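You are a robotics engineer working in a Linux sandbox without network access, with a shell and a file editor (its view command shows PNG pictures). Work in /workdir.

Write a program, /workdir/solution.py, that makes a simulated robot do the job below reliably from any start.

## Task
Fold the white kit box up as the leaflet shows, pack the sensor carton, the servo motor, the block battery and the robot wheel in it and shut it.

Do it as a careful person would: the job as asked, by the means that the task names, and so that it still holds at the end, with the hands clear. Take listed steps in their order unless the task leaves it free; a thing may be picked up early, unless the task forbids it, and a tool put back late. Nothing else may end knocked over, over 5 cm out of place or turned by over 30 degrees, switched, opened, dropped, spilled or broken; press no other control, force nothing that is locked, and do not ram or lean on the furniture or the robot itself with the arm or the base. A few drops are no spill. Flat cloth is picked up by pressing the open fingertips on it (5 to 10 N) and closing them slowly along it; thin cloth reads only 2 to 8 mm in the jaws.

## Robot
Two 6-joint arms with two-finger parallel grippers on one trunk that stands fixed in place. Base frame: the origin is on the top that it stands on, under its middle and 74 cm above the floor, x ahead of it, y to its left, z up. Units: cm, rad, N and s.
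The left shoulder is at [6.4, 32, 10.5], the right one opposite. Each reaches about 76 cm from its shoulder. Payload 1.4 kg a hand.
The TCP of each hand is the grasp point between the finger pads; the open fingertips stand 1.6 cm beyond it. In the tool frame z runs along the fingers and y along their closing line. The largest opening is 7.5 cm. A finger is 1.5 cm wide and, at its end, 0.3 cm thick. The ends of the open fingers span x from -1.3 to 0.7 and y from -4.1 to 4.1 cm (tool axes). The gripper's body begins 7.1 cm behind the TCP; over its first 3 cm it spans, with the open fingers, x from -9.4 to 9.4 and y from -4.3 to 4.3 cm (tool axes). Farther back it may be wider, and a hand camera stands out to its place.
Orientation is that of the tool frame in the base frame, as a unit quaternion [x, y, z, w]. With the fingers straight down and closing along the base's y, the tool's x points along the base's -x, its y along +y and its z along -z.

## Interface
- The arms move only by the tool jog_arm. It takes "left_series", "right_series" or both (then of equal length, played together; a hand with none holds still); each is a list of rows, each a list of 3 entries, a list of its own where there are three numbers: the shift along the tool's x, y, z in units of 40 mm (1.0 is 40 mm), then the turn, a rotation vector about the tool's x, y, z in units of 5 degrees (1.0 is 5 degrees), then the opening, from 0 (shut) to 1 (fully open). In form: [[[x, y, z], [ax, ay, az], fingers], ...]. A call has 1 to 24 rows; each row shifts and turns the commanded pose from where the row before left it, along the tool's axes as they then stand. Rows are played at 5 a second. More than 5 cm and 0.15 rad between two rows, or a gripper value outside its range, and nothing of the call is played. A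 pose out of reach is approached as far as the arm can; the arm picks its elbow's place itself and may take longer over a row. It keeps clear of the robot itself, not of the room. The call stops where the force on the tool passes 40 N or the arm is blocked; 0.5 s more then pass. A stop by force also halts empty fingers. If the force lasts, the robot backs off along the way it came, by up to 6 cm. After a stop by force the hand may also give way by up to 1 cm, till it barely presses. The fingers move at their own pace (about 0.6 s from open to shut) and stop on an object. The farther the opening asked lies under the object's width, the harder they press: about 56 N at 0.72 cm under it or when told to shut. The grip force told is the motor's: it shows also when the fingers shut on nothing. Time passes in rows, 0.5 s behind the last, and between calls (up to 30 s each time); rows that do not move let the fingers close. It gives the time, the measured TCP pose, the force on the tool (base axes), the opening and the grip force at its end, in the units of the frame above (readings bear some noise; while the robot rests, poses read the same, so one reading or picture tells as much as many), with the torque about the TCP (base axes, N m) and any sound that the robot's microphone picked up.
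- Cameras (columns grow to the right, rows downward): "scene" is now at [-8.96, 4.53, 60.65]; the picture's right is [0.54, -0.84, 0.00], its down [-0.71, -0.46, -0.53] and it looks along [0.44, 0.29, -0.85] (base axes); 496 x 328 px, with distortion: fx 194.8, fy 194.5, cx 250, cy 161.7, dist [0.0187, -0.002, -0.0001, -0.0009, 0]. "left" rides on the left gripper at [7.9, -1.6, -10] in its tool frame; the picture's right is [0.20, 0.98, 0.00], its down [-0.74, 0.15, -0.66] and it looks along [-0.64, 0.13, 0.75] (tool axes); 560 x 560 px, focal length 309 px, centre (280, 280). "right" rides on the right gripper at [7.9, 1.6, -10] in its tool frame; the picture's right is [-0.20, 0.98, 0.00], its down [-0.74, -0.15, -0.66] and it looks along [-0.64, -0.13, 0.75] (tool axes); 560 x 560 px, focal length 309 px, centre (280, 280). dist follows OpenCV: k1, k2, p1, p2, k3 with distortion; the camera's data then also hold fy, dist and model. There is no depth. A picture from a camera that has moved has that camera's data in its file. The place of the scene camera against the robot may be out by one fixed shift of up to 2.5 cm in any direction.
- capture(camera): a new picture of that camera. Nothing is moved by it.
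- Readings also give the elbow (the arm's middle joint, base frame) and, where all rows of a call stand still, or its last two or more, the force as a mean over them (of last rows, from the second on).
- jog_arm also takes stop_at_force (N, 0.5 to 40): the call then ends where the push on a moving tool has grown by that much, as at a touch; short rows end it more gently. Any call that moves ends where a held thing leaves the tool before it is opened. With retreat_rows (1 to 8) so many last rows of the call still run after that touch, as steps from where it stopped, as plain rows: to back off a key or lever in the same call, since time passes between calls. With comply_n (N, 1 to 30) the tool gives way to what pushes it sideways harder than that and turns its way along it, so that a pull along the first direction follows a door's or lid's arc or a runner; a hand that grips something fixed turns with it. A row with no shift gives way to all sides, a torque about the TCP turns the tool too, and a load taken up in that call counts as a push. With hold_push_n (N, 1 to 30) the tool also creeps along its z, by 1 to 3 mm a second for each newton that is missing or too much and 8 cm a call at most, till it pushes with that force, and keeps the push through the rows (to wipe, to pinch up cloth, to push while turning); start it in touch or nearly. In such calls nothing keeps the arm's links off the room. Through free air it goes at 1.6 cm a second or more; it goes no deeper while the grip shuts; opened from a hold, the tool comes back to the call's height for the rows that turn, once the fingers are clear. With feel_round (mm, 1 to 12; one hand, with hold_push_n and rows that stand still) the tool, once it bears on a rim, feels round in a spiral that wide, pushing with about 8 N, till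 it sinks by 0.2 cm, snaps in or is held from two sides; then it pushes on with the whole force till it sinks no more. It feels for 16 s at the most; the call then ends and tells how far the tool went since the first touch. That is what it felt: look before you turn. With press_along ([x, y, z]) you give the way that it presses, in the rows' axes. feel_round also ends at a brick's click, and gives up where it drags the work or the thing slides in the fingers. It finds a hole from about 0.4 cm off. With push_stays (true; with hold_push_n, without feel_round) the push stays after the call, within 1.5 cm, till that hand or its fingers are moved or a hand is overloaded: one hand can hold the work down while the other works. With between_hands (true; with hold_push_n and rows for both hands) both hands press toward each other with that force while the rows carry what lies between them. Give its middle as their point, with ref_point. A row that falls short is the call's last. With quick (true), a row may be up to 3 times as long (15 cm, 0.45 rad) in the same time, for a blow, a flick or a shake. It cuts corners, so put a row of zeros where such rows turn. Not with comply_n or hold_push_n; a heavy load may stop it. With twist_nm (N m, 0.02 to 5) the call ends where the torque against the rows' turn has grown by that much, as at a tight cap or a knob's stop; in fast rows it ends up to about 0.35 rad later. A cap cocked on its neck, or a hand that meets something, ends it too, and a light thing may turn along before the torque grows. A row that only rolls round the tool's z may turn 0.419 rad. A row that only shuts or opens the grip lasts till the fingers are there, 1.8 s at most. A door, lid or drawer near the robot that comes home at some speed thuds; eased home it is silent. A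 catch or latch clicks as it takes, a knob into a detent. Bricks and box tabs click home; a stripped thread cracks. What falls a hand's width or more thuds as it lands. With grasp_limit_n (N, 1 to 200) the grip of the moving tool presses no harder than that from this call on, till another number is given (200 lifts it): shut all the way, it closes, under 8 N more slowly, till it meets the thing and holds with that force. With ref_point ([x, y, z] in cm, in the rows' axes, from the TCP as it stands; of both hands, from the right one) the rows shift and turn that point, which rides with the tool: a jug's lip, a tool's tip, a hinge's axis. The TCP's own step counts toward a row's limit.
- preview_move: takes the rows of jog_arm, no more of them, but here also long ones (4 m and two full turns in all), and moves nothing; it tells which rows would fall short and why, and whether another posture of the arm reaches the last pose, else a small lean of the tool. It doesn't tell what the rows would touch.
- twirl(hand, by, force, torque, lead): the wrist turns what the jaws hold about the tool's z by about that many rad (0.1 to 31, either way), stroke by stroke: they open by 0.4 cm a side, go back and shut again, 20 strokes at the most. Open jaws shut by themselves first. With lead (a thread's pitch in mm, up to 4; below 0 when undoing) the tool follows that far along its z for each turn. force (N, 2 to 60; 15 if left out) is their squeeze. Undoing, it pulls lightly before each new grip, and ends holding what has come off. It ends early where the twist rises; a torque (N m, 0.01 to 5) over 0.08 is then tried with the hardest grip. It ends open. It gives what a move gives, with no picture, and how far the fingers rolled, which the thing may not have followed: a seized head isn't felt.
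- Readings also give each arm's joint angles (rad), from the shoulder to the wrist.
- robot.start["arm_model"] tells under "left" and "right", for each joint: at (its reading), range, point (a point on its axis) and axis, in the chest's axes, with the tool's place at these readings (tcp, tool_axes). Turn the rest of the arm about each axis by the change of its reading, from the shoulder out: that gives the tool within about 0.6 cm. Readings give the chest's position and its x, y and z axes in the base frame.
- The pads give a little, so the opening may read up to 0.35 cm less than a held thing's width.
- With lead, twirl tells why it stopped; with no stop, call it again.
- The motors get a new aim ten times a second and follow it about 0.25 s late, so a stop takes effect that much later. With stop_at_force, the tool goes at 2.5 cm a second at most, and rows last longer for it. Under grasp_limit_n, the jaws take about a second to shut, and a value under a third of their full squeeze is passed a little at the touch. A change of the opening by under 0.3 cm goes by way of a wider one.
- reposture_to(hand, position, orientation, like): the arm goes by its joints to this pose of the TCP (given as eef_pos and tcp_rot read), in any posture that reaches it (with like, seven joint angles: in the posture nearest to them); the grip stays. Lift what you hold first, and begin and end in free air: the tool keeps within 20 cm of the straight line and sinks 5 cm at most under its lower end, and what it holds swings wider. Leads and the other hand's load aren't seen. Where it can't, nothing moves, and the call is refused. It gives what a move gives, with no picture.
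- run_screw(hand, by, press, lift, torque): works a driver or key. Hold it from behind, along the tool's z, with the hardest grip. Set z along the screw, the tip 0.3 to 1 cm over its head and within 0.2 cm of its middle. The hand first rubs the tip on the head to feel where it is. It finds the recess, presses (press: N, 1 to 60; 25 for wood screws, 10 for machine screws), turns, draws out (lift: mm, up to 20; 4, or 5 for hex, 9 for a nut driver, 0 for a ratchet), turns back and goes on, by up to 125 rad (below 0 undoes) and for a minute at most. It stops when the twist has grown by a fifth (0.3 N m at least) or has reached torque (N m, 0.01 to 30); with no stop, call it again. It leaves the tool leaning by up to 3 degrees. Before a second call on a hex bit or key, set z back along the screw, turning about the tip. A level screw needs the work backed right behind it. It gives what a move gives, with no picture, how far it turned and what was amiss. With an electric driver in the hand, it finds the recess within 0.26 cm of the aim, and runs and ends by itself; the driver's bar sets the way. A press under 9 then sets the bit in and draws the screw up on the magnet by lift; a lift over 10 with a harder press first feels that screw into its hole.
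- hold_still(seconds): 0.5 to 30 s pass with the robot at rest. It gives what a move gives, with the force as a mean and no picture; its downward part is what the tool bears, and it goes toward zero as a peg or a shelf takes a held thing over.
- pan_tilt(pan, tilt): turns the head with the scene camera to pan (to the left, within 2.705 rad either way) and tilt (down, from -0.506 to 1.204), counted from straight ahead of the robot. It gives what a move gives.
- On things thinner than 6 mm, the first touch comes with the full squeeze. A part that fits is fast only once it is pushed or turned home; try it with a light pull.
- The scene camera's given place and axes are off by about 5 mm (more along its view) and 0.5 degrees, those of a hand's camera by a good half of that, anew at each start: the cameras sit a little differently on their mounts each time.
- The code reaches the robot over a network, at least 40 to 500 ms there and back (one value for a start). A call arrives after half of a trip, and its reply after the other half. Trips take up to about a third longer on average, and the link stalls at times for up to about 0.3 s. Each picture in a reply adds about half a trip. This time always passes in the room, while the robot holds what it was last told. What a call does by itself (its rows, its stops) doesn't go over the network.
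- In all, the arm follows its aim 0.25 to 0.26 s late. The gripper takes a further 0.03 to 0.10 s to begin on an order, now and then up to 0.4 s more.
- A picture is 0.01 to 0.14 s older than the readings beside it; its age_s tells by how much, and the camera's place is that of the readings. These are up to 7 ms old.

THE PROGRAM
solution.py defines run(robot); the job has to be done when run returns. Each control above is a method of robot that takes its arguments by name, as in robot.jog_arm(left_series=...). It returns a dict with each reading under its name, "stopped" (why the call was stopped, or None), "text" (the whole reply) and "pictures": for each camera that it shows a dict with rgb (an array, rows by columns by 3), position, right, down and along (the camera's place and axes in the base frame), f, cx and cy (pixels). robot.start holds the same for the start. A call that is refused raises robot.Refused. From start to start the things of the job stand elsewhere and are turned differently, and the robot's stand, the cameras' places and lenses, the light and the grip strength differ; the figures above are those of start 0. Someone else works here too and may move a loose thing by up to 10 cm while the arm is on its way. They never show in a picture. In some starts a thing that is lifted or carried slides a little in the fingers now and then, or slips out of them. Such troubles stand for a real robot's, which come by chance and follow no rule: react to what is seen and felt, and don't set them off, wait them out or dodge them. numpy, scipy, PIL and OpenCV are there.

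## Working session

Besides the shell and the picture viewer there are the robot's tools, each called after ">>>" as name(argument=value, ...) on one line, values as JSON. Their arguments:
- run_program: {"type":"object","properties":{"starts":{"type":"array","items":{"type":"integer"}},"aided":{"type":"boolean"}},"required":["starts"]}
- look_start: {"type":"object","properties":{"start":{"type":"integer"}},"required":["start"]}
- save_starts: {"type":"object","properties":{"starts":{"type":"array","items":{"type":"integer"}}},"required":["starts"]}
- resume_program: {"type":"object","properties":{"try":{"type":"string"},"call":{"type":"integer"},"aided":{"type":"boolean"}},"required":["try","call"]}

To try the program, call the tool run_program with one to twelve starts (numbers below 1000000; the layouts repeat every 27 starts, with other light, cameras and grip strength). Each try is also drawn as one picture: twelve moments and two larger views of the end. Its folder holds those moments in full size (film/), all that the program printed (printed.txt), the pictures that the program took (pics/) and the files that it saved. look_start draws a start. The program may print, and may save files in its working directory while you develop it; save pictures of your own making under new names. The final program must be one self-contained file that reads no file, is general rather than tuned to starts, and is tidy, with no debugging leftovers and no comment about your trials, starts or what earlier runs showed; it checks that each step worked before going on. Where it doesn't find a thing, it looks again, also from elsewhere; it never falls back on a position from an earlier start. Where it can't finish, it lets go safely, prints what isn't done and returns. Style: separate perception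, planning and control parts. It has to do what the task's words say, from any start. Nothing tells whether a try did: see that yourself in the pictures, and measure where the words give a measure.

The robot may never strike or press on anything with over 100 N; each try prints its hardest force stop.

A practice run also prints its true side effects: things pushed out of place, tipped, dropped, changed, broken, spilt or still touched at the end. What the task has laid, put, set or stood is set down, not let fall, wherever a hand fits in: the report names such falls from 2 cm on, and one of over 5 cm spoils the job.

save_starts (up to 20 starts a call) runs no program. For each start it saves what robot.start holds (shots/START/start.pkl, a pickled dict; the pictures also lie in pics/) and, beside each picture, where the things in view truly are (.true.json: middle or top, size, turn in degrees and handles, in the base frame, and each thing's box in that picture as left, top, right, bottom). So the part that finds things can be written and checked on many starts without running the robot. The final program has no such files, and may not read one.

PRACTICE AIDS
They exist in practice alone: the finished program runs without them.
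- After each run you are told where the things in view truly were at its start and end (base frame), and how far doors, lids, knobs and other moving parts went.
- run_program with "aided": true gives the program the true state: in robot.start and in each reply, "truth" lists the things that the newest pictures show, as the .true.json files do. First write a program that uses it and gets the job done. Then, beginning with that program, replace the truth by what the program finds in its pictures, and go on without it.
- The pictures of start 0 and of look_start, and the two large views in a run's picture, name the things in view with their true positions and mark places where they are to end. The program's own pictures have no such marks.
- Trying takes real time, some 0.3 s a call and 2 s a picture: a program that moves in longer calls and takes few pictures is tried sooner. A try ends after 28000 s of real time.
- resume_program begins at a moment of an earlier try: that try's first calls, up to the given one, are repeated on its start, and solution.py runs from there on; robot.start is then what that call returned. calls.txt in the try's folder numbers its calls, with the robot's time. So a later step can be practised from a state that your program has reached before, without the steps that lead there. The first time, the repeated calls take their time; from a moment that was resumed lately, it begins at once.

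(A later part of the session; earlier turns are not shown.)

```bash
cd /workdir && cat dev/harness.py exp/all.py; cat src/d_control.py
```

```text
# ---------------------------------------------------------------- development harness
import pickle, time
np.set_printoptions(precision=2, suppress=True, linewidth=170)
RESUME = None
SHORT = {'bottom': 'b', 'front wall': 'FW', 'wall top': 'WT', 'inner wall': 'IW', 'back wall': 'BW', 'lid': 'LID', 'flap': 'FL'}
TRUE = {'front wall': 'front wall', 'wall top': 'wall top', 'inner wall': 'inner wall', 'back wall': 'back wall', 'lid': 'lid', 'flap': 'lid flap'}
for s_, n_ in ((1, 'right'), (-1, 'left')):
    for k_, t_, a_ in (('side', 'side', 'S'), ('front ear', 'front ear', 'fe'), ('back ear', 'back ear', 'be'), ('wing', 'lid wing', 'W')):
        TRUE[k_, s_] = n_ + ' ' + t_; SHORT[k_, s_] = a_ + '+-'[s_ < 0]

class Rec:
    def __init__(self, robot):
        self.r = robot; self.start = robot.start; self.Refused = robot.Refused; self.log = [('start', {}, self.small(robot.start, ''))]; self.states = {}
    def small(self, out, n):
        pics = {c: {**p, 'rgb': cv2.imencode('.jpg', np.asarray(p['rgb'])[..., ::-1], [1, 90, cv2.IMWRITE_JPEG_SAMPLING_FACTOR, cv2.IMWRITE_JPEG_SAMPLING_FACTOR_444])[1].tobytes()} for c, p in out.get('pictures', {}).items() if n == 'capture'}
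        return {**out, 'pictures': pics, 'text': out.get('text', '') if out.get('stopped') else ''}
    def __getattr__(self, n):
        def f(**k):
            try: out = getattr(self.r, n)(**k)
            except self.Refused as e: print('  ! refused', n, str(e)[:90]); raise
            self.log.append((n, k, self.small(out, n)))
            if out.get('stopped'): print('  ! call', len(self.log) - 1, n, out['stopped'][11:75], [out[h + '_ft_force'] for h in HANDS])
            for key in out:
                if 'out of reach' in key or 'heard' in key: print('  !', key, out[key])
            return out
        return f

class Dev(Job):
    CHEAT = False; MOST_TIME = 2150; CONTACTS = 0; VIEW = (20, 25, (0, 0, 3), 44); SHOW = ()
    def __init__(self, robot, sim=None):
        Job.__init__(self, robot); self.sim = sim; self.E = self.estimate; self.mem = {}; self.ims = []; self.shown = {}; self.seen = {}; self.choice = None
        if RESUME:
            st = pickle.loads(bytes.fromhex(RESUME)); vars(self.E).update(st['E']); vars(self.arms).update(st['arms']); self.mem = st['mem']
            self.holding = {h: Stop(**v) for h, v in st.get('holding', {}).items()}
        if sim:
            self.arms.anchor = lambda hand: None
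            self.room.walls = np.array([[0, -1, 55.]]); self.room.table_edges = np.array([[-1, 0, 47.]]); self.look('left'); self.tray = np.array([30., 70, 0]); self.check_tray = self.views_of = lambda *a: None
    def mark(self, name):
        if self.sim: return
        self.robot.states[name] = (len(self.robot.log) - 1, pickle.dumps(dict(E={k: v for k, v in vars(self.E).items() if k != 'last_fit'}, mem=self.mem,
            holding={h: vars(s) for h, s in self.holding.items()}, arms={k: v for k, v in vars(self.arms).items() if k not in ('robot', 'estimate', 'reading', 'carrying')})))
    def things(self): return {t['name'].replace('white kit box ', ''): t for t in self.robot.log[-1][2].get('truth', [])}
    def true_angles(self):
        if self.sim: A = self.sim.angles(); return {k: A[v] for k, v in TRUE.items()}
        T = self.things(); self.seen.update({k: T[v]['now'] for k, v in TRUE.items() if v in T}); return self.seen
    def look(self, hand):
        if self.sim:
            o, B = self.sim.true_box(); self.E.place_box([*o[:2], np.arctan2(B[1, 0], B[0, 0])], .1, .01); self.E.angles.update(self.true_angles())
            self.E.angle_spread = {k: 0.7 for k in HINGES}; return True
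        before = {k: v for k, v in vars(self.E).items() if k != 'last_fit'}; before = pickle.dumps(before)
        ok = Job.look(self, hand); f = self.E.last_fit; T = self.true_angles(); self.fresh = {k for k, v in TRUE.items() if v in self.things()}
        self.robot.states.setdefault('looks', []).append((len(self.robot.log) - 1, hand, before, dict(T)))
        off = ' '.join('%s%.0f~%.0f(%.0f)' % (SHORT[k], self.angles[k], self.E.angle_spread[k], a) for k, a in T.items() if k in self.fresh and abs(a - self.angles[k]) > 3.5)
        if off or not ok: print('  look', hand[0], ok, f and '%.0f %.2f' % (f.weight, f.support), off)
        if self.CHEAT: self.E.angles.update(T)
        return ok
    STEP = 0
    def follow(self, hand, stops, grip_limit=None):
        if not self.STEP or len(stops) < 14 or grip_limit: return Job.follow(self, hand, stops, grip_limit)
        for i in range(0, len(stops), self.STEP): Job.follow(self, hand, stops[i:i + self.STEP]); self.note('step', hand)
    def tip(self, hand, finger=0):
        p, R = self.arms.pose(hand); return (p + R @ fingertip(finger, self.arms.width(hand)) - self.E.origin) @ self.E.heading
    def note(self, tag, hand=None):
        if tag == 'holds' and self.tip(hand)[2] < 1 and not isinstance(self.task, LidShut): return
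        if tag.startswith('steer') and int(tag.split()[1].split('/')[0])%4: return
        out = '%-7s t%.0f ' % (tag, self.arms.reading['time'])
        if tag == 'ready' and self.choice:
            out += '[%.1f %s %s] ' % (self.choice[0], self.choice[1][0], ' '.join(str(np.round(o, 1)[:2] if isinstance(o, np.ndarray) else SHORT.get(o, o)) for o in self.choice[2]))
            for h, s in self.holding.items(): out += 'hold %s lean %.0f ' % (s.place[:2], np.degrees(np.arccos(-s.axes[2, 2])))
        elif hand:
            t = self.tip(hand); out += '%s F%s w%.2f ' % (t.round(1), (self.arms.push(hand, self.E.origin + self.E.heading @ t) @ self.E.heading).round(0), self.arms.width(hand))
        if tag in ('touch', 'lifted'): out += '%s %s g%.0f ' % (self.tip(hand, 1).round(1), self.tip(hand, -1).round(1), self.arms.reading[hand + '_gripper_force'])
        A = dict(self.true_angles()) or dict(self.angles); out += ' '.join('%s%.0f' % (SHORT[k] + '=', a) for k, a in A.items() if abs(a - self.shown.get(k, 0)) > 1.4)
        self.shown.update({k: a for k, a in A.items() if abs(a - self.shown.get(k, 0)) > 1.4})
        if self.sim:
            o, B = self.sim.true_box(); m = (o - self.E.origin) @ self.E.heading; a = np.degrees(to_rotvec(B @ self.E.heading.T))
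            if np.abs(m).max() > .15 or np.abs(a).max() > 1: out += ' box %s %s' % (m.round(1), a.round(0))
            if self.sim.hits: out += ' HITS %s' % self.sim.hits; self.sim.hits = {}
            if self.CONTACTS: out += ' | ' + ', '.join('%s/%s %.0f' % (a, b, f) for (a, b), f in self.sim.contacts().items() if f > self.CONTACTS and 'table' not in a + b and 'bottom' not in a + b).replace('right', 'r').replace('left', 'l').replace('finger', 'f')
            if tag in self.SHOW: self.ims.append(self.sim.render(*self.VIEW, label=tag))
        elif 'white kit box' in self.things():
            b = self.things()['white kit box']; b = (b['centre'], b['yaw'], b['tilt'])
            if b != self.shown.get('box'): out += ' box %s %s t%s' % b; self.shown['box'] = b
        if tag in ('slid', 'end'): out += ' est %s' % (self.E.x[36:] * [1, 1, 57.3]).round(1)
        print(out)

def run(robot):
    rec = Rec(robot)
    try: main(Dev(rec))
    finally:
        for i in range(0, len(rec.log), 400): pickle.dump(rec.log[i:i + 400], open('log%d.pkl' % (i // 400), 'wb'))
        pickle.dump(rec.states, open('states.pkl', 'wb'))

def why(d, task, top=3):
    out = []; P = d.planner; panels = raised_panels([task.still])
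    for cost, option, stops in task.paths:
        tcp, axes, opening, force = (np.array([getattr(s, k) for s in stops]) for k in ('tcp', 'axes', 'opening', 'force'))
        for hand in HANDS:
            q, m = P.reach(hand, tcp, axes, force); c, r = arm_balls(hand, q, opening); k = BLADE_BALLS
            g = [m, d.room.fixed_clearance(c[0, :, k:], r[k:]), body_clearance(hand, c, r).min(0), d.room.box_clearance(c[0, :, task.touching:], r[task.touching:], panels)]
            out.append((round(min(x.min() for x in g), 1), hand, option, [(round(float(x.min()), 1), int(x.argmin())) for x in g], len(stops), q[0, m.argmin()]))
    for o in sorted(out, key=lambda o: -o[0])[:top]: print(*o)

def main(d):
    import sys, traceback; sys.stdout=open('out.txt','w',1); n=[0]
    def shut_lid(task):
        n[0]+=1; print('CALL', len(d.robot.log)-1); d.mark('shut%d' % n[0])
        if n[0]>2: raise Failed('enough')
        Job.shut_lid(d, task)
    d.shut_lid=shut_lid
    try: d.carry_out()
    except Exception as e: print('STOP',repr(e)[:150],[(f.name,f.lineno) for f in traceback.extract_tb(e.__traceback__)][-5:])
    d.note('end'); d.robot.states['room']=(d.room.table_edges,d.room.walls,{k:v.faces for k,v in d.room.solids.items()},d.tray)


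# ======================================================================================================
# Control
# ======================================================================================================

class Blocked(Exception):
    pass


class OutOfReach(Blocked):
    pass


class Arms:
    """Drives both arms to true poses, making up for the give and the friction of their joints."""

    def __init__(self, robot, estimate):
        self.robot, self.estimate, self.reading, self.clicks = robot, estimate, robot.start, 0
        self.aim, self.carrying, self.adrift = {hand: self.joints(hand) for hand in HANDS}, {}, set(HANDS)
        self.goal, self.trail = dict(self.aim), {hand: [q] for hand, q in self.aim.items()}
        self.lead = {hand: np.zeros(6) for hand in HANDS}
        self.opening = {hand: min(self.width(hand), FULL_OPENING) for hand in HANDS}

    def read_pose(self, hand):
        return np.array(self.reading[hand + '_eef_pos']), Rotation.from_quat(self.reading[hand + '_tcp_rot']).as_matrix()

    def joints(self, hand):
        return inverse(hand, *self.read_pose(hand))[0]

    def width(self, hand):
        return float(self.reading[hand + '_gripper_width'])

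    def pose(self, hand):
        return self.estimate.true_pose(hand, self.joints(hand))

    def push(self, hand, at):
        """The force that the hand exerts at a place, give or take the joints' friction."""
        J = jacobian(hand, self.joints(hand), at)[:3] / 100
        weights = 1 / (JOINT_LAG * JOINT_STIFFNESS)
        torques = (self.aim[hand] - self.joints(hand)) * JOINT_STIFFNESS
        return np.linalg.lstsq(J.T * weights[:, None], torques * weights, rcond=None)[0]

    def lag_and_give(self, hand, stop):
        """How far the hand is short of a stop, and how far the stop's force deflects it."""
        (p, R), J = self.pose(hand), jacobian(hand, self.joints(hand), stop.place)[:3]
        return stop.place - p - R @ stop.point, J @ (J.T @ stop.force / 100 / JOINT_STIFFNESS)

    def aims_for(self, hand, stops):
        aims = []
        for stop in stops:
            q = within_limits(hand, self.estimate.joints_for(hand, stop.tcp, stop.axes))
            self.lead[hand] = np.clip(self.lead[hand] + 3 * (q - self.goal[hand]), -JOINT_LAG, JOINT_LAG)
            self.goal[hand] = q
            self.trail[hand].append(q)
            load = jacobian(hand, q, stop.place)[:3].T @ stop.force / 100
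            aims.append((q + self.lead[hand] + load / JOINT_STIFFNESS, stop.opening))
        return aims

    def follow(self, paths, grip_limit=None):
        """Plays a path of stops, five a second, for one hand or for both together."""
        self.play({hand: self.aims_for(hand, stops) for hand, stops in paths.items()}, grip_limit)

    def travel(self, hand, waypoints, opening):
        """Goes through free air by way of these joint angles."""
        self.lead[hand] = np.clip(3 * (waypoints[-1] - ([self.goal[hand]] + waypoints)[-2]), -JOINT_LAG, JOINT_LAG)
        self.goal[hand], self.trail[hand] = waypoints[-1], [self.goal[hand], *waypoints]
        self.play({hand: [(q, opening) for q in waypoints[:-1] + [waypoints[-1] + self.lead[hand]]]})
        self.anchor(hand)

    def anchor(self, hand):
        """Rows go from the last commanded pose, which a stop leaves unknown; this sets it to the aim outright."""
        if hand in self.adrift:
            p, R = forward(hand, self.aim[hand])
            with contextlib.suppress(self.robot.Refused):
                self.reading = self.robot.reposture_to(hand=hand, position=p.tolist(), orientation=Rotation.from_matrix(R).as_quat().tolist(),
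                                                       like=self.reading[hand + '_joint angles'])
                self.adrift.remove(hand)
                if self.reading['stopped']:
                    self.lose_aims()

    def lose_aims(self):
        self.aim, self.adrift = {hand: self.joints(hand) for hand in HANDS}, set(HANDS)

    def retrace(self, hand):
        """Goes back along the way that the arm has come since it was last in free air."""
        trail = self.trail[hand]
        way = trail[np.linalg.norm(np.array(trail) - self.joints(hand), axis=1).argmin()::-1]
        self.travel(hand, way[:-2] + way[-2:][:1], self.opening[hand])

    def settle(self, hand, tolerance=0.12):
        """Works off what the joints' friction has left between the hand and its last stop."""
        for _ in range(3):
            error = self.goal[hand] - self.joints(hand)
            each = jacobian(hand, self.goal[hand], forward(hand, self.goal[hand])[0])[:3] * error
            if np.linalg.norm(each.sum(1)) < tolerance:
                return
            pulling = self.aim[hand] - self.joints(hand)
            lead = np.where(pulling * error > 0, np.clip(pulling, -1.5 * JOINT_LAG, 1.5 * JOINT_LAG), 0)
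            lead = np.sign(error) * np.maximum(abs(lead), JOINT_LAG)
            self.lead[hand] = np.where(np.linalg.norm(each, axis=0) > tolerance / 3, lead, self.aim[hand] - self.goal[hand])
            self.play({hand: [(self.goal[hand] + self.lead[hand], self.opening[hand])]})

    def rows_for(self, hand, aims):
        poses = [forward(hand, q) for q in [self.aim[hand]] + [q for q, _ in aims]]
        return [[((b - a) @ R / 4).tolist(), (to_rotvec(R.T @ S) / np.radians(5)).tolist(), float(np.clip(opening / FULL_OPENING, 0, 1))]
                for (a, R), (b, S), (_, opening) in zip(poses, poses[1:], aims)]

    def play(self, aims, grip_limit=None):
        count = max(map(len, aims.values()))
        last, fine = dict(self.aim), {hand: [] for hand in aims}
        for i in range(count):
            step = {hand: path[min(i, len(path) - 1)] for hand, path in aims.items()}
            step = {hand: (within_limits(hand, q), opening) for hand, (q, opening) in step.items()}
            n = max(rows_needed(hand, last[hand], q) for hand, (q, _) in step.items())
            for hand, (q, opening) in step.items():
                fine[hand] += [(last[hand] + (q - last[hand]) * (k + 1) / n, opening) for k in range(n)]
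                last[hand] = q
        for i in range(0, max(map(len, fine.values())), 24):
            part = {hand: path[i:i + 24] for hand, path in fine.items()}
            options = {hand + '_series': self.rows_for(hand, path) for hand, path in part.items()}
            if grip_limit is not None:
                options['grasp_limit_n'] = grip_limit
            try:
                self.reading = self.robot.jog_arm(**options)
            except self.robot.Refused as refusal:
                self.goal.update({hand: self.joints(hand) for hand in part})
                raise Blocked(str(refusal)) from refusal
            self.clicks += str(self.reading.get('heard')).count('click')
            stopped, short = self.reading['stopped'], re.search(r'out of reach.*?row (\d+).*?short by ([\d.]+) cm and ([\d.]+) rad', self.reading['text'])
            for hand, path in part.items():
                self.aim[hand], self.opening[hand] = self.got_to(hand, path, *map(float, short.groups())) if short else path[-1]
            held = {hand: [(self.aim[hand], self.opening[hand])] for hand in HANDS}
            if stopped:
                self.lose_aims()
            slipped = re.search(r'row (\d+).*left the tool', stopped or '')
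            if slipped and not self.carrying:
                return self.play({**held, **{hand: path[i + int(slipped[1]) - 1:] for hand, path in fine.items()}})
            if slipped:
                self.carrying.clear()
            if stopped or short:
                for hand in HANDS if stopped else part:
                    self.goal[hand] = self.joints(hand)
                    self.adrift.add(hand)
                    self.anchor(hand)
                raise Blocked(stopped) if stopped else OutOfReach('the arm does not reach there')

    def got_to(self, hand, path, row, distance, angle):
        """The aim and the opening that are left when a call ends at a row that falls short by so much."""
        before, (q, opening) = ([self.aim[hand]] + [q for q, _ in path])[int(row) - 1], path[int(row) - 1]
        (a, R), (b, S) = forward(hand, before), forward(hand, q)
        missing = (distance + 15 * angle) / (np.linalg.norm(b - a) + 15 * np.linalg.norm(to_rotvec(R.T @ S)) + 1e-6)
        return q + min(missing, 1) * (before - q), opening

    def wait(self, seconds):
        self.reading = self.robot.hold_still(seconds=seconds)
        self.clicks += str(self.reading.get('heard')).count('click')


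def rows_needed(hand, a, b):
    for n in itertools.count(1):
        p, R = forward(hand, np.linspace(a, b, n + 1))
        cosines = (np.einsum('nij,nij->n', R[1:], R[:-1]) - 1) / 2
        if np.linalg.norm(np.diff(p, axis=0), axis=1).max() < 4.5 and cosines.min() > np.cos(0.145):
            return n
```

```bash
cd /workdir && for s in 111 112 113 119 129; do echo "=== $s"; tools/o.sh 050 $s | awk '/== LidShut/{f=1} f' | sed -E 's/ box \[.*//' | head -34; done
```

```text
=== 111
== LidShut lid t1228 
CALL 708
holds t1238 [6.2 -7.2 4.5] F[-3 -1 -20.]
ready t1245 [2.0 l 0 0.0 30 0] hold [6.36 -6.8 ] lean 37 fe+=91
bent t1259 [-1.1 0.2 7 ] F[0 -0 -4.] BW=90 LID=68
backing t1268 [-3.7 0.2 6.9] F[3 -1 -9.] w6.26 LID=85 be+=93 FL=36
 look r None 19 0.05 LID71~5(85) be+89~1(93) FL57~1(36)
at flap t1275 [8 -0 5.9] F[0 1 -1.] 
tuck t1279 [-1.7 0.7 7.7] F[3 0 -4.] w6.29 FL=42
tuck 0.0 t1279 [1.8 -0.6 6 ] F[-1 0 -1.] 
tuck t1282 [-1.3 0.4 6.6] F[7 -0 -15.] w6.26 FL=27
tuck 0.0 t1282 [1.8 -0.6 6.1] F[-1 0 1.] 
tuck t1284 [-1.4 0.3 6.7] F[-0 -0 -9.] w6.26
tuck 0.0 t1284 [10.8 0.2 9.6] F[-0 0 -1.] 
pressed t1303 [-1.2 0.3 6.3] F[3 -0 -14.] w6.26 LID=87 FL=17
 look l False 80 0.50 WT82~0(78) BW87~5(58) LID92~6(53) FL88~5(36)
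left t1313 [2.6 8.9 11.3] F[0 -0 -1.] BW=58 LID=53 be+=88 FL=36
== LidShut lid t1313 
CALL 751
holds t1328 [6.5 6.9 4.5] F[-4 -0 -22.] 
BLOCKED the box has moved t1331 
== LidShut lid t1338 
CALL 761
Not done: shut the lid (enough).
end t1349 est [25.3 -11.5 294.6]
=== 112
== LidShut lid t1611 
CALL 718
holds t1631 [6.6 7.4 4.1] F[-3 -1 -23.] 
ready t1638 [1.1 r 180 -3.0 30 0] hold [6.36 6.8 ] lean 35 fe-=91
bent t1653 [-1.3 -2.9 7.4] F[1 0 -5.] WT=85 LID=64 BW=90 be-=90
backing t1666 [-5 -2.6 4.8] F[2 -0 -4.] w6.32 LID=67 BW=88
 look l None 10 0.17 LID71~5(66) be-85~1(90)
at flap t1677 [8.9 -3.1 5.5] F[-2 0 0.] LID=64 FL=70
tuck t1681 [-4.9 -2.6 5.5] F[11 -0 -6.] w6.26 LID=50 FL=115
tuck 0.0 t1681 [5.3 -3.1 7 ] F[-9 -1 -5.] 
tuck t1685 [-5 -2.6 5.5] F[17 0 -27.] w6.26 LID=48 FL=113 be-=92
tuck 0.0 t1685 [5.7 -3 7 ] F[-9 -1 -2.] 
tuck t1687 [-4.3 -2.6 4.7] F[4 -0 -9.] w6.31 LID=70 FL=66
tuck 0.0 t1687 [10.5 -3.1 8.2] F[0 0 3.] 
pressed t1707 [-4.1 -2.6 4 ] F[3 -1 -11.] w6.29 LID=84 FL=44
left t1719 [-0.7 5.3 19.3] F[1 -1 -1.] LID=49 FL=53 BW=51 be+=88 be-=89
== LidShut lid t1719 
CALL 760
holds t1737 [6.6 7.6 4 ] F[-4 -2 -24.] IW=94
ready t1745 [1.5 r 180 0.0 42 0] hold [6.36 6.8 ] lean 28 WT=86
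bent t1756 [-0.9 -0.4 8.4] F[4 1 -9.] WT=89 IW=92 LID=75 W-=146 BW=76 S+=92 be+=118 W+=146
backing t1768 [-4.9 0.3 5.4] F[2 0 -6.] w6.27 LID=70 S-=92 W-=138 be+=122 W+=136 be-=118
 look l None 18 0.19 LID66~5(70) FL89~1(54) BW88~5(75) S+88~1(92) be+93~5(122) W+96~5(136)
at flap t1776 [7.3 0.1 5.6] F[-1 0 0.] FL=90
tuck t1780 [-4.7 0.1 5.8] F[11 -0 -6.] w6.25 LID=63 FL=116 be+=123 W+=122
tuck 0.0 t1780 [5.1 0.2 6.5] F[-9 -1 -3.] 
tuck t1784 [-4.8 0.2 5.8] F[18 1 -29.] w6.24 FL=115
tuck 0.0 t1784 [5.4 0.3 6.4] F[-9 -1 -1.] 
tuck t1786 [-3.9 0.2 5.4] F[5 -0 -14.] w6.29 LID=72 FL=68 BW=79 be+=122 W+=144
tuck 0.0 t1786 [9.2 0.2 8.6] F[0 0 5.] 
pressed t1806 [-3.2 0.2 4.2] F[1 -1 -9.] w6.29 WT=87 LID=88 FL=52 BW=82 be+=115 W+=168
 look r None 11 0.05 LID92~6(52) FL88~4(68) W-111~5(103) BW87~3(50) W+96~5(100)
 look r None 14 0.10 LID92~6(52) FL88~4(68) W-111~5(103) BW87~3(50) W+96~5(100)
refind [37.71 -6.4 66.58] 0.62 t1815 LID=52 FL=68 W-=103 BW=50 be+=91 W+=100
=== 113
== LidShut lid t1295 
CALL 721
holds t1306 [6.3 7 4.8] F[-5 -1 -23.] 
ready t1313 [1.5 l 0 0.0 30 0] hold [6.36 6.8 ] lean 35 
bent t1326 [-1.1 -0.2 7.2] F[1 0 -5.] BW=90 LID=66
backing t1338 [-3.7 -0.3 6.7] F[2 0 -9.] w6.28 LID=86 be-=93 FL=30
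 look r None 21 0.11 WT84~0(78) IW95~0(100) LID74~5(86) be-89~1(93) FL47~1(30)
at flap t1344 [8.6 0 5.7] F[-0 1 1.] 
tuck t1348 [-2.1 -0.2 7.3] F[4 0 -6.] w6.32
tuck 0.0 t1348 [-0 1.2 7.5] F[-0 -0 1.] 
tuck t1351 [-1.7 -0.2 6.5] F[7 1 -18.] w6.30 FL=25
tuck 0.0 t1351 [0.9 1.1 7.3] F[-2 -0 3.] 
tuck t1353 [-1.8 -0.1 6.5] F[-0 1 -12.] w6.30 be+=93
tuck 0.0 t1353 [11.2 -0.1 9.5] F[1 -0 4.] 
pressed t1372 [-1.6 -0.1 6.1] F[2 1 -17.] w6.30 FL=17
left t1380 [-1.6 -8.7 13.8] F[-1 -0 2.] BW=58 LID=53 be-=88 FL=34
== LidShut lid t1380 
CALL 760
holds t1392 [6.3 6.9 4.8] F[-5 -1 -23.] be+=88
ready t1397 [1.8 l 0 0.0 42 0] hold [6.36 6.8 ] lean 35 BW=56
bent t1407 [-1.3 -0.1 8 ] F[3 0 -7.] BW=75 LID=77 S+=92 be+=118 W+=147 W-=148
backing t1417 [-3.2 0.1 7 ] F[1 0 -10.] w6.26 BW=70 LID=99 be+=102 W+=172 be-=101 W-=172
 look r None 20 0.15 WT84~0(78) IW95~0(101) BW88~5(70) LID77~5(99) be+88~1(103) W+98~3(172) be-89~1(102) W-101~2(172)
at flap t1425 [9 -0 5.8] F[0 0 1.] be+=104 be-=103
tuck t1429 [-2.1 0 7.4] F[4 0 -6.] w6.32 BW=85 LID=90 be+=123 be-=122 FL=32
tuck 0.0 t1429 [-0.1 0.9 7.7] F[-1 -0 0.] 
tuck t1432 [-1.6 0 6.6] F[7 0 -19.] w6.24 be+=124 be-=124 FL=30
tuck 0.0 t1432 [0.9 0.8 7.5] F[-2 -0 1.] 
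tuck t1434 [-1.7 0.1 6.6] F[-0 0 -13.] w6.24 BW=86
tuck 0.0 t1434 [11.3 -0 9.4] F[1 -1 2.] 
pressed t1453 [-1.5 0.1 6.3] F[2 1 -19.] w6.25 
left t1462 [-4.9 -7.3 17.6] F[-0 0 0.] BW=51 LID=60 W+=104 S-=92 be-=90 W-=104 FL=34
== LidShut lid t1462 
CALL 798
=== 119
== LidShut lid t1165 
CALL 661
holds t1178 [6.5 -7.5 4.3] F[-5 3 -26.]
ready t1182 [1.1 l 0 0.0 30 0] hold [6.36 -6.8 ] lean 29 fe+=91
bent t1195 [-1.2 0 7.3] F[1 -0 -5.] BW=90 LID=65 be+=90
backing t1208 [-3.9 0.1 6.8] F[5 -0 -12.] w6.32 FL=28 LID=86 be+=92 be-=91
 look r None 10 0.88 FL52~5(28) LID73~5(86) be+88~5(92)
at flap t1216 [8.1 -0 5.9] F[-0 0 0.] 
tuck t1219 [-2.7 0.3 7.4] F[5 1 -6.] w6.36 FL=31
tuck 0.0 t1219 [0.2 1 7.4] F[-0 -0 1.] 
tuck t1222 [-2.3 0.4 6.5] F[10 0 -20.] w6.30 FL=20
tuck 0.0 t1222 [0.7 1 7.4] F[-1 -0 2.] 
tuck t1224 [-2.4 0.4 6.5] F[3 0 -13.] w6.31 
tuck 0.0 t1224 [11.1 -0.1 9.4] F[0 -0 4.] 
pressed t1243 [-2.1 0.4 6.1] F[5 0 -18.] w6.29 FL=12
 look l False 45 0.26 FL88~5(29) LID92~6(53)
left t1251 [11.6 -5 19.4] F[-1 -0 1.] FL=29 LID=53 be-=88
== LidShut lid t1251 
CALL 700
holds t1263 [6.6 6.6 4.4] F[-4 -0 -23.] be+=88
ready t1267 [1.3 l 0 0.0 42 0] hold [6.36 6.8 ] lean 25 BW=52
bent t1277 [-1.4 -0.1 7.5] F[3 -0 -7.] BW=75 LID=81 S+=92 W+=154 W-=154
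backing t1286 [-2.6 0.2 7.2] F[1 1 -13.] w6.23 BW=77 LID=96 W+=172 S-=92 W-=172
 look r None 21 0.06 BW88~5(78) LID78~5(95) S+87~2(92) be+88~2(114) W+102~2(172) be-88~5(114) W-105~5(172)
at flap t1294 [9.2 -0 5.9] F[0 -0 0.] BW=78 be+=114 be-=114
tuck t1298 [-2.4 0.1 7.6] F[4 0 -7.] w6.21 BW=83 LID=92 be+=119 be-=119
tuck 0.0 t1298 [-0.1 0.6 7.6] F[-1 -0 0.] 
tuck t1301 [-1.8 0.2 6.8] F[8 0 -21.] w6.20 BW=85 LID=90 be+=122 be-=122
tuck 0.0 t1301 [1.1 0.4 7.3] F[-2 -0 2.] 
tuck t1303 [-1.9 0.3 6.9] F[2 0 -16.] w6.20 
tuck 0.0 t1303 [11.7 -0 9.5] F[1 -1 1.] 
pressed t1322 [-1.6 0.2 6.5] F[3 1 -22.] w6.20 BW=88 LID=88 be+=124 be-=124
 look l None 14 0.00 FL88~4(38) BW87~3(72) LID92~6(68) S+87~2(92) be+88~2(109) W+102~2(135) be-88~5(109) W-105~5(135)
 look l None 14 0.55 FL88~4(38) LID92~6(57) S+87~2(92)
=== 129
== LidShut lid t1259 
CALL 645
holds t1267 [6.3 -6.9 4.6] F[-5 0 -21.] 
ready t1272 [1.2 r 180 0.0 30 0] hold [6.36 -6.8 ] lean 29
bent t1286 [-1.1 0.1 7.4] F[1 -0 -5.] BW=90 LID=65
backing t1295 [-3.9 0.1 6.9] F[5 -0 -12.] w6.30 LID=85 FL=34
 look l None 10 0.77 WT82~0(85) LID72~5(85) FL59~5(34)
at flap t1303 [8.1 0.2 5.8] F[0 -0 1.] 
tuck t1307 [-2.5 -0.2 7.5] F[4 -1 -5.] w6.29 FL=37
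tuck 0.0 t1307 [0.4 -1 7.4] F[-1 0 1.] 
tuck t1311 [-2.1 -0.2 6.6] F[9 -1 -19.] w6.26 FL=32 be+=92
tuck 0.0 t1311 [0.6 -1.1 7.5] F[-1 0 2.] 
tuck t1312 [-2.2 -0.2 6.6] F[2 -1 -13.] w6.23 be-=92
tuck 0.0 t1312 [10.7 0.1 9.2] F[1 1 5.] 
pressed t1332 [-2 -0.2 6.3] F[5 -1 -19.] w6.24 FL=24
 look r None 14 0.00 BW87~3(67) LID92~6(58) FL88~4(43)
 look r False 154 0.46 LID16~5(52) FL87~5(43) be+-6~8(89)
left t1355 [-22 -9 19.] F[-0 -0 -1.] BW=67 LID=52 FL=43 be+=89
== LidShut lid t1355 
CALL 686
holds t1367 [6.3 -6.5 4.6] F[-4 -0 -21.] BW=52 be-=88
ready t1375 [1.2 r 180 0.0 42 0] hold [6.36 -6.8 ] lean 29 
bent t1386 [-0.9 0.2 8.2] F[2 -0 -9.] BW=73 LID=79 W+=151 S-=92 be-=111 W-=151
backing t1396 [-4.6 0.1 5.4] F[1 -0 -3.] w6.31 LID=74 W+=143 be-=118 W-=144 S+=92 be+=118
 look l None 16 0.14 BW88~5(75) LID66~5(73) FL85~2(43) W+102~5(143) S+86~1(92) be+89~5(119)
at flap t1404 [7.6 0.2 5.7] F[-2 0 -0.] BW=75 FL=78
tuck t1408 [-4.3 -0.1 5.9] F[11 -0 -7.] w6.21 WT=85 BW=72 LID=67 FL=111 W+=129
tuck 0.0 t1408 [5.1 0.1 6.5] F[-9 -1 -3.] 
tuck t1411 [-4.1 0 5.9] F[16 0 -28.] w6.24 BW=75 LID=69 FL=107 W+=135
tuck 0.0 t1411 [5.9 0.1 6.5] F[-10 -0 -1.] 
tuck t1413 [-3.7 -0 5.1] F[3 0 -11.] w6.29 BW=76 LID=81 FL=64 W+=155 be+=114
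tuck 0.0 t1413 [9.3 0 9.3] F[0 1 4.] 
pressed t1433 [-3.2 -0 4.3] F[-0 0 -7.] w6.30 BW=79 LID=91 FL=49 W+=169 be+=111
 look r False 47 0.51 BW87~5(52) LID92~6(55) FL88~5(51) W-110~5(102) S+86~5(92)
```

```bash
cd /workdir && sed -n 1,234p src/a_geometry.py | grep -n -A75 "^CARD\|^HALF_LENGTH" | sed -n 1,100p; grep -n "FINGER_\|JOINT_STIFF\|JOINT_LAG" src/a_geometry.py src/c_plan.py src/b_track.py | head -20
```

```text
171:CARD = 0.3
172-HALF_WIDTH, HALF_LENGTH, WALL = 8.15, 6.66, 4.69
173-
174-
175-def blank_panels():
176-    def both(half):
177-        return half + [(u, -v) for u, v in half[::-1]]
178-
179-    panels = {
180-        'bottom': Panel(None, (0, 0), (0, 0), both([(6.66, 8.15), (-6.66, 8.15)]), ()),
181-        'front wall': Panel('bottom', (6.66, 0), (0, -1), both([(11.35, 8.27), (7.2, 8.27), (6.66, 8.15)]), (0, 4)),
182-        'wall top': Panel('front wall', (11.35, 0), (0, -1), both([(12.03, 7.85), (11.35, 7.88)]), ()),
183-        'inner wall': Panel('wall top', (12.03, 0), (0, -1), both([(16.4, 7.55), (12.03, 7.85)]), (0, 2)),
184-        'back wall': Panel('bottom', (-6.66, 0), (0, 1), both([(-6.66, 8.14), (-11.38, 8.14)]), (0, 2)),
185-        'lid': Panel('back wall', (-11.38, 0), (0, 1), both([(-11.38, 7.72), (-23.63, 7.72)]), ()),
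186-        'flap': Panel('lid', (-23.63, 0), (0, 1), both([(-23.63, 7.17), (-27.48, 6.08)]), (0, 1, 2)),
187-    }
188-    panels['inner wall'].cuts.append((np.array([16.4, -2.75]), np.array([16.4, 2.75]), X[:2]))
189-    for s in (1, -1):
190-        m = np.array([1, s])
191-        panels['side', s] = Panel('bottom', m * (0, 8.15), (s, 0),
192-                                  m * [(6.33, 8.15), (6.33, 12.84), (-6.33, 12.84), (-6.33, 8.15)], (1,))
193-        panels['front ear', s] = Panel(('side', s), m * (6.33, 10), (0, -1), m * [
194-            (6.33, 8.47), (12.24, 8.47), (12.24, 11.62), (10.25, 12.64), (6.33, 12.64)], range(4))
195-        panels['back ear', s] = Panel(('side', s), m * (-6.33, 10), (0, 1), m * [
196-            (-6.33, 8.48), (-11.78, 8.48), (-11.78, 11.62), (-9.78, 12.65), (-6.33, 12.65)], range(4))
197-        panels['wing', s] = Panel('lid', m * (-17, 7.72), (s, 0), m * [
198-            (-12.1, 7.72), (-12.2, 8.45), (-12.75, 9.25), (-13.6, 10.0), (-14.8, 10.8), (-16.35, 11.55),
199-            (-21.45, 11.53), (-22.85, 7.72)], range(7))
200-        panels['inner wall'].cuts.append((m * (16.72, 2.9), m * (16.72, 6.05), X[:2]))
201-        panels['bottom'].cuts += [(m * (5.76, 2.58), m * (5.76, 6.32), X[:2]), (m * (6.24, 2.58), m * (6.24, 6.32), -X[:2])]
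202-    return panels
203-
204-
205-PANELS = blank_panels()
206-HINGES = [name for name in PANELS if name != 'bottom']
207-WALLS = ('side', 1), ('side', -1)
208-FRONT_PARTS = 'front wall', 'wall top', 'inner wall'
209-FRONT_EARS, BACK_EARS = ((('front ear', 1), ('front ear', -1)), (('back ear', 1), ('back ear', -1)))
210-LID_EDGES = ('wing', 1), ('wing', -1), 'flap'
211-LID_PARTS = 'back wall', 'lid', *LID_EDGES
212-
213-# The parts to pack: their length, width and height, and their place in the box. The wheel is round.
214-PARTS = {'sensor carton': ((5.4, 3.6, 1.8), (2.0, -3.2)), 'servo motor': ((5.4, 4.1, 2.0), (-2.8, -3.2)),
215-         'block battery': ((4.6, 2.6, 1.7), (2.3, 3.2)), 'robot wheel': ((4.8, 4.8, 1.8), (-2.5, 3.2))}
216-
217-
218-@functools.lru_cache(maxsize=4096)
219-def bent(name, angle):
220-    panel = PANELS[name]
221-    R = turn(panel.axis, np.radians(angle))
222-    return R, panel.pivot - R @ panel.pivot
223-
224-
225-def placement(name, angles):
226-    """The rotation and the shift that take a panel from the flat blank to its place in the box frame."""
227-    if name == 'bottom':
228-        return np.eye(3), np.zeros(3)
229-    (R, t), (S, u) = placement(PANELS[name].parent, angles), bent(name, float(angles.get(name, 0)))
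230-    return R @ S, t + R @ u
231-
232-
233-def fold(angles):
234-    return {name: placement(name, angles) for name in PANELS}
src/a_geometry.py:67:JOINT_STIFFNESS = np.array([80, 80, 80, 10.5, 10.5, 10.5])
src/a_geometry.py:68:JOINT_LAG = np.radians([0.28, 0.55, 0.5, 0.52, 0.52, 0.4])
src/a_geometry.py:155:FINGER_SECTIONS = ((1.6, -0.5, 0.22), (-1.45, -3.8, 0.62), (-3.3, -6.3, 1.45), (-4.4, -9.2, 1.9), (-7.1, -9.4, 2.7))
src/a_geometry.py:156:FINGER_FRONT = 0.7
src/c_plan.py:53:FINGER_BALLS = np.array([(0.1, 0.1, 1.1, 0.5), (0, 0.2, -0.7, 0.6), (-1.8, 0.2, -0.8, 0.6),
src/c_plan.py:65:    fingers = np.repeat(FINGER_BALLS, 2, 0)
src/c_plan.py:82:    (true, aimed), fingers = centres, 2 * len(FINGER_BALLS)
src/b_track.py:431:        for a, b in zip(FINGER_SECTIONS, FINGER_SECTIONS[1:]):
src/b_track.py:432:            corners = [(x, finger * (opening / 2 + y), z) for z, back, thick in (a, b) for x in (FINGER_FRONT, back) for y in (0, thick)]
```

```bash
cd /workdir && cat tools/resume.py mk.sh; cat exp/p7.py; cat /tmp/t13.sh; cat tools/lib.py; ls mim; wc -l mim/*.py
```

```text
# usage: resume.py RUNDIR MARK[@CALL] -> patches solution.py with the state at that mark (or at a later call, replaying the rows)
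import sys,pickle,glob,numpy as np
d=glob.glob(f'/workdir/runs/{sys.argv[1]}*')[0]; name,_,call=sys.argv[2].partition('@'); S=pickle.load(open(d+'/states.pkl','rb')); log=pickle.load(open(d+'/log.pkl','rb'))
total=len(open(d+'/calls.txt').read().strip().split('\n')); n=len(log)-1
k,st=S[name]
if call:
    exec(open('/workdir/src/a_geometry.py').read()); k2=int(call)-(total-n); st=pickle.loads(st); A=st['arms']
    for nm,kw,out in log[k+1:k2+1]:
        for h in HANDS:
            if h+'_series' in kw:
                p,R=forward(h,A['aim'][h])
                for s,w,o in kw[h+'_series']: p=p+R@np.array(s)*4; R=R@from_rotvec(np.radians(5)*np.array(w)); A['opening'][h]=o*7.5
                A['aim'][h]=inverse(h,p,R)[0]; A['goal'][h]=inverse(h,np.array(out[h+'_eef_pos']),Rotation.from_quat(out[h+'_tcp_rot']).as_matrix())[0]
    later=[l for l in S['looks'] if l[0]>k2]; st['E']=pickle.loads(later[0][2]); st['holding']={}
    k,st=k2,pickle.dumps(st)
s=open('/workdir/solution.py').read().replace('RESUME = None','RESUME = %r'%st.hex(),1)
open('/workdir/solution.py','w').write(s); print('try',d.split('/')[-1],'call',total-n+k)
#!/bin/bash
cat src/[a-e]_*.py dev/harness.py "$@" > solution.py; python3 -m py_compile solution.py
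import numpy as np
def items(box):
    a=np.radians(box[2]-90); R=np.array([[np.cos(a),-np.sin(a)],[np.sin(a),np.cos(a)]])
    return {n:(*(np.array(box[:2])+R@PARTS[n][1]),box[2]) for n in PARTS}
BOX=(26,0,180)
ANG={'right side':88,'left side':88,'right front ear':90,'left front ear':90,'right back ear':88,'left back ear':88,'front wall':90,'wall top':90,'inner wall':90,'right lid wing':100,'left lid wing':100,'lid flap':42,'back wall':45}
SIM=dict(box=BOX,items=items(BOX),angles=ANG,catch=False,mu_c=.42,mu_f=.45,mu_t=.45)
def main(d):
    d.park_both(); d.CONTACTS=0.8; d.SHOW=('bent','backing','at flap','tuck','pressed','left'); d.VIEW=(90,5,(0,0,8),36)
    d.survey=lambda *a: None
    t=LidShut(d.angles,'lid'); d.shut_lid(t); print('flap max',np.degrees(d.sim.hi[d.sim.hn.index('lid flap')]).round(), {k:round(d.sim.angles()[k]) for k in ('back wall','lid','lid flap')})
_note=Dev.note
def note(d,tag,hand=None):
    if 0 and tag in('holds','bent'): d.sim.m.dof_frictionloss[:6]=np.array([8,8,0,0,0,.8])*(tag=='holds'); d.sim.m.dof_damping[:6]=np.array([2000,2000,0,0,0,50])*(tag=='holds')
    if tag not in('holds',) and (ARG is None or tag in ARG): _note(d,tag,hand)
Dev.note=note
cd /workdir
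b(){ echo "seed=$1,err=.004,box=($2),items=items(($2))${3:+,$3}"; }
run(){ python3 mim/go.py exp/p7.py,/tmp/p10.py "$@" 2>&1 | grep -vE "^ |^Trace" | sed -E "s/'items': \{.*\)\}//" | cut -c1-220 | paste - - ; }
run "$(b 1 26,0,180)" "$(b 2 26,0,180 strong=1.25)" "$(b 3 26,0,180 strong=.8)" "$(b 4 26,0,0)" "$(b 5 30,-5,20)" "$(b 7 30,7,150)" "$(b 12 34,0,60)" > /tmp/a1 &
run "$(b 9 34,5,120)" "$(b 10 22,4,170)" "$(b 11 28,-8,200)" "$(b 13 24,8,-20)" "$(b 14 30,0,190 strong=1.15)" "$(b 15 26,-3,10 strong=.85)" "$(b 6 26,0,180 "angles={**ANG,'back wall':52,'lid':52,'lid flap':55}")" > /tmp/a2; wait; cat /tmp/a1 /tmp/a2
import os; os.environ["OMP_NUM_THREADS"]=os.environ["OPENBLAS_NUM_THREADS"]="1"
import glob,pickle
_src=''.join(open(f).read() for f in sorted(glob.glob('/workdir/src/[a-e]_*.py'))+['/workdir/dev/harness.py']); open('/tmp/libsrc.py','w').write(_src)
exec(compile(_src,'/tmp/libsrc.py','exec'))
def load(run):
    d=glob.glob('/workdir/runs/%s'%run)[0]; return [x for f in sorted(glob.glob(d+'/log*.pkl')) for x in pickle.load(open(f,'rb'))],pickle.load(open(d+'/states.pkl','rb'))
def estimate_at(states,call):
    E=Estimate(); c=[l for l in states['looks'] if l[0]>=call] or states['looks'][-1:]; vars(E).update(pickle.loads(c[0][2])); return E
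def show(log,states,calls):
    for i in calls:
        n,k,r=log[i]
        if 'time' not in r: print(i,n,k); continue
        E=estimate_at(states,i); o=''
        for h in HANDS:
            if h+'_series' not in k and n=='jog_arm' and not r['stopped']: continue
            q=inverse(h,np.array(r[h+'_eef_pos']),Rotation.from_quat(r[h+'_tcp_rot']).as_matrix())[0]; p,R=E.true_pose(h,q)
            o+=' %s n%d tip%s F%s w%.2f g%.0f'%(h[0],len(k.get(h+'_series',[])),((p+R@fingertip(0,0)-E.origin)@E.heading).round(2),(np.array(r[h+'_ft_force'])@E.heading).round(0),r[h+'_gripper_width'],r[h+'_gripper_force'])
        print(i,n[:3],'t%.1f'%r['time'],o,r.get('heard') or '',(r['stopped'] or '')[:200])

def picture(log,i):
    p=dict(list(log[i][2]['pictures'].values())[0])
    if isinstance(p['rgb'],bytes): p['rgb']=cv2.imdecode(np.frombuffer(p['rgb'],np.uint8),1)[...,::-1].copy()
    return p
def captures(log):
    t=0; out=[]
    for i,(n,k,r) in enumerate(log):
        t=r.get('time',t)
        if n=='capture': out.append((t,i,k['camera']))
    return out
go.py
sim.py
   11 mim/go.py
  175 mim/sim.py
  186 total
```

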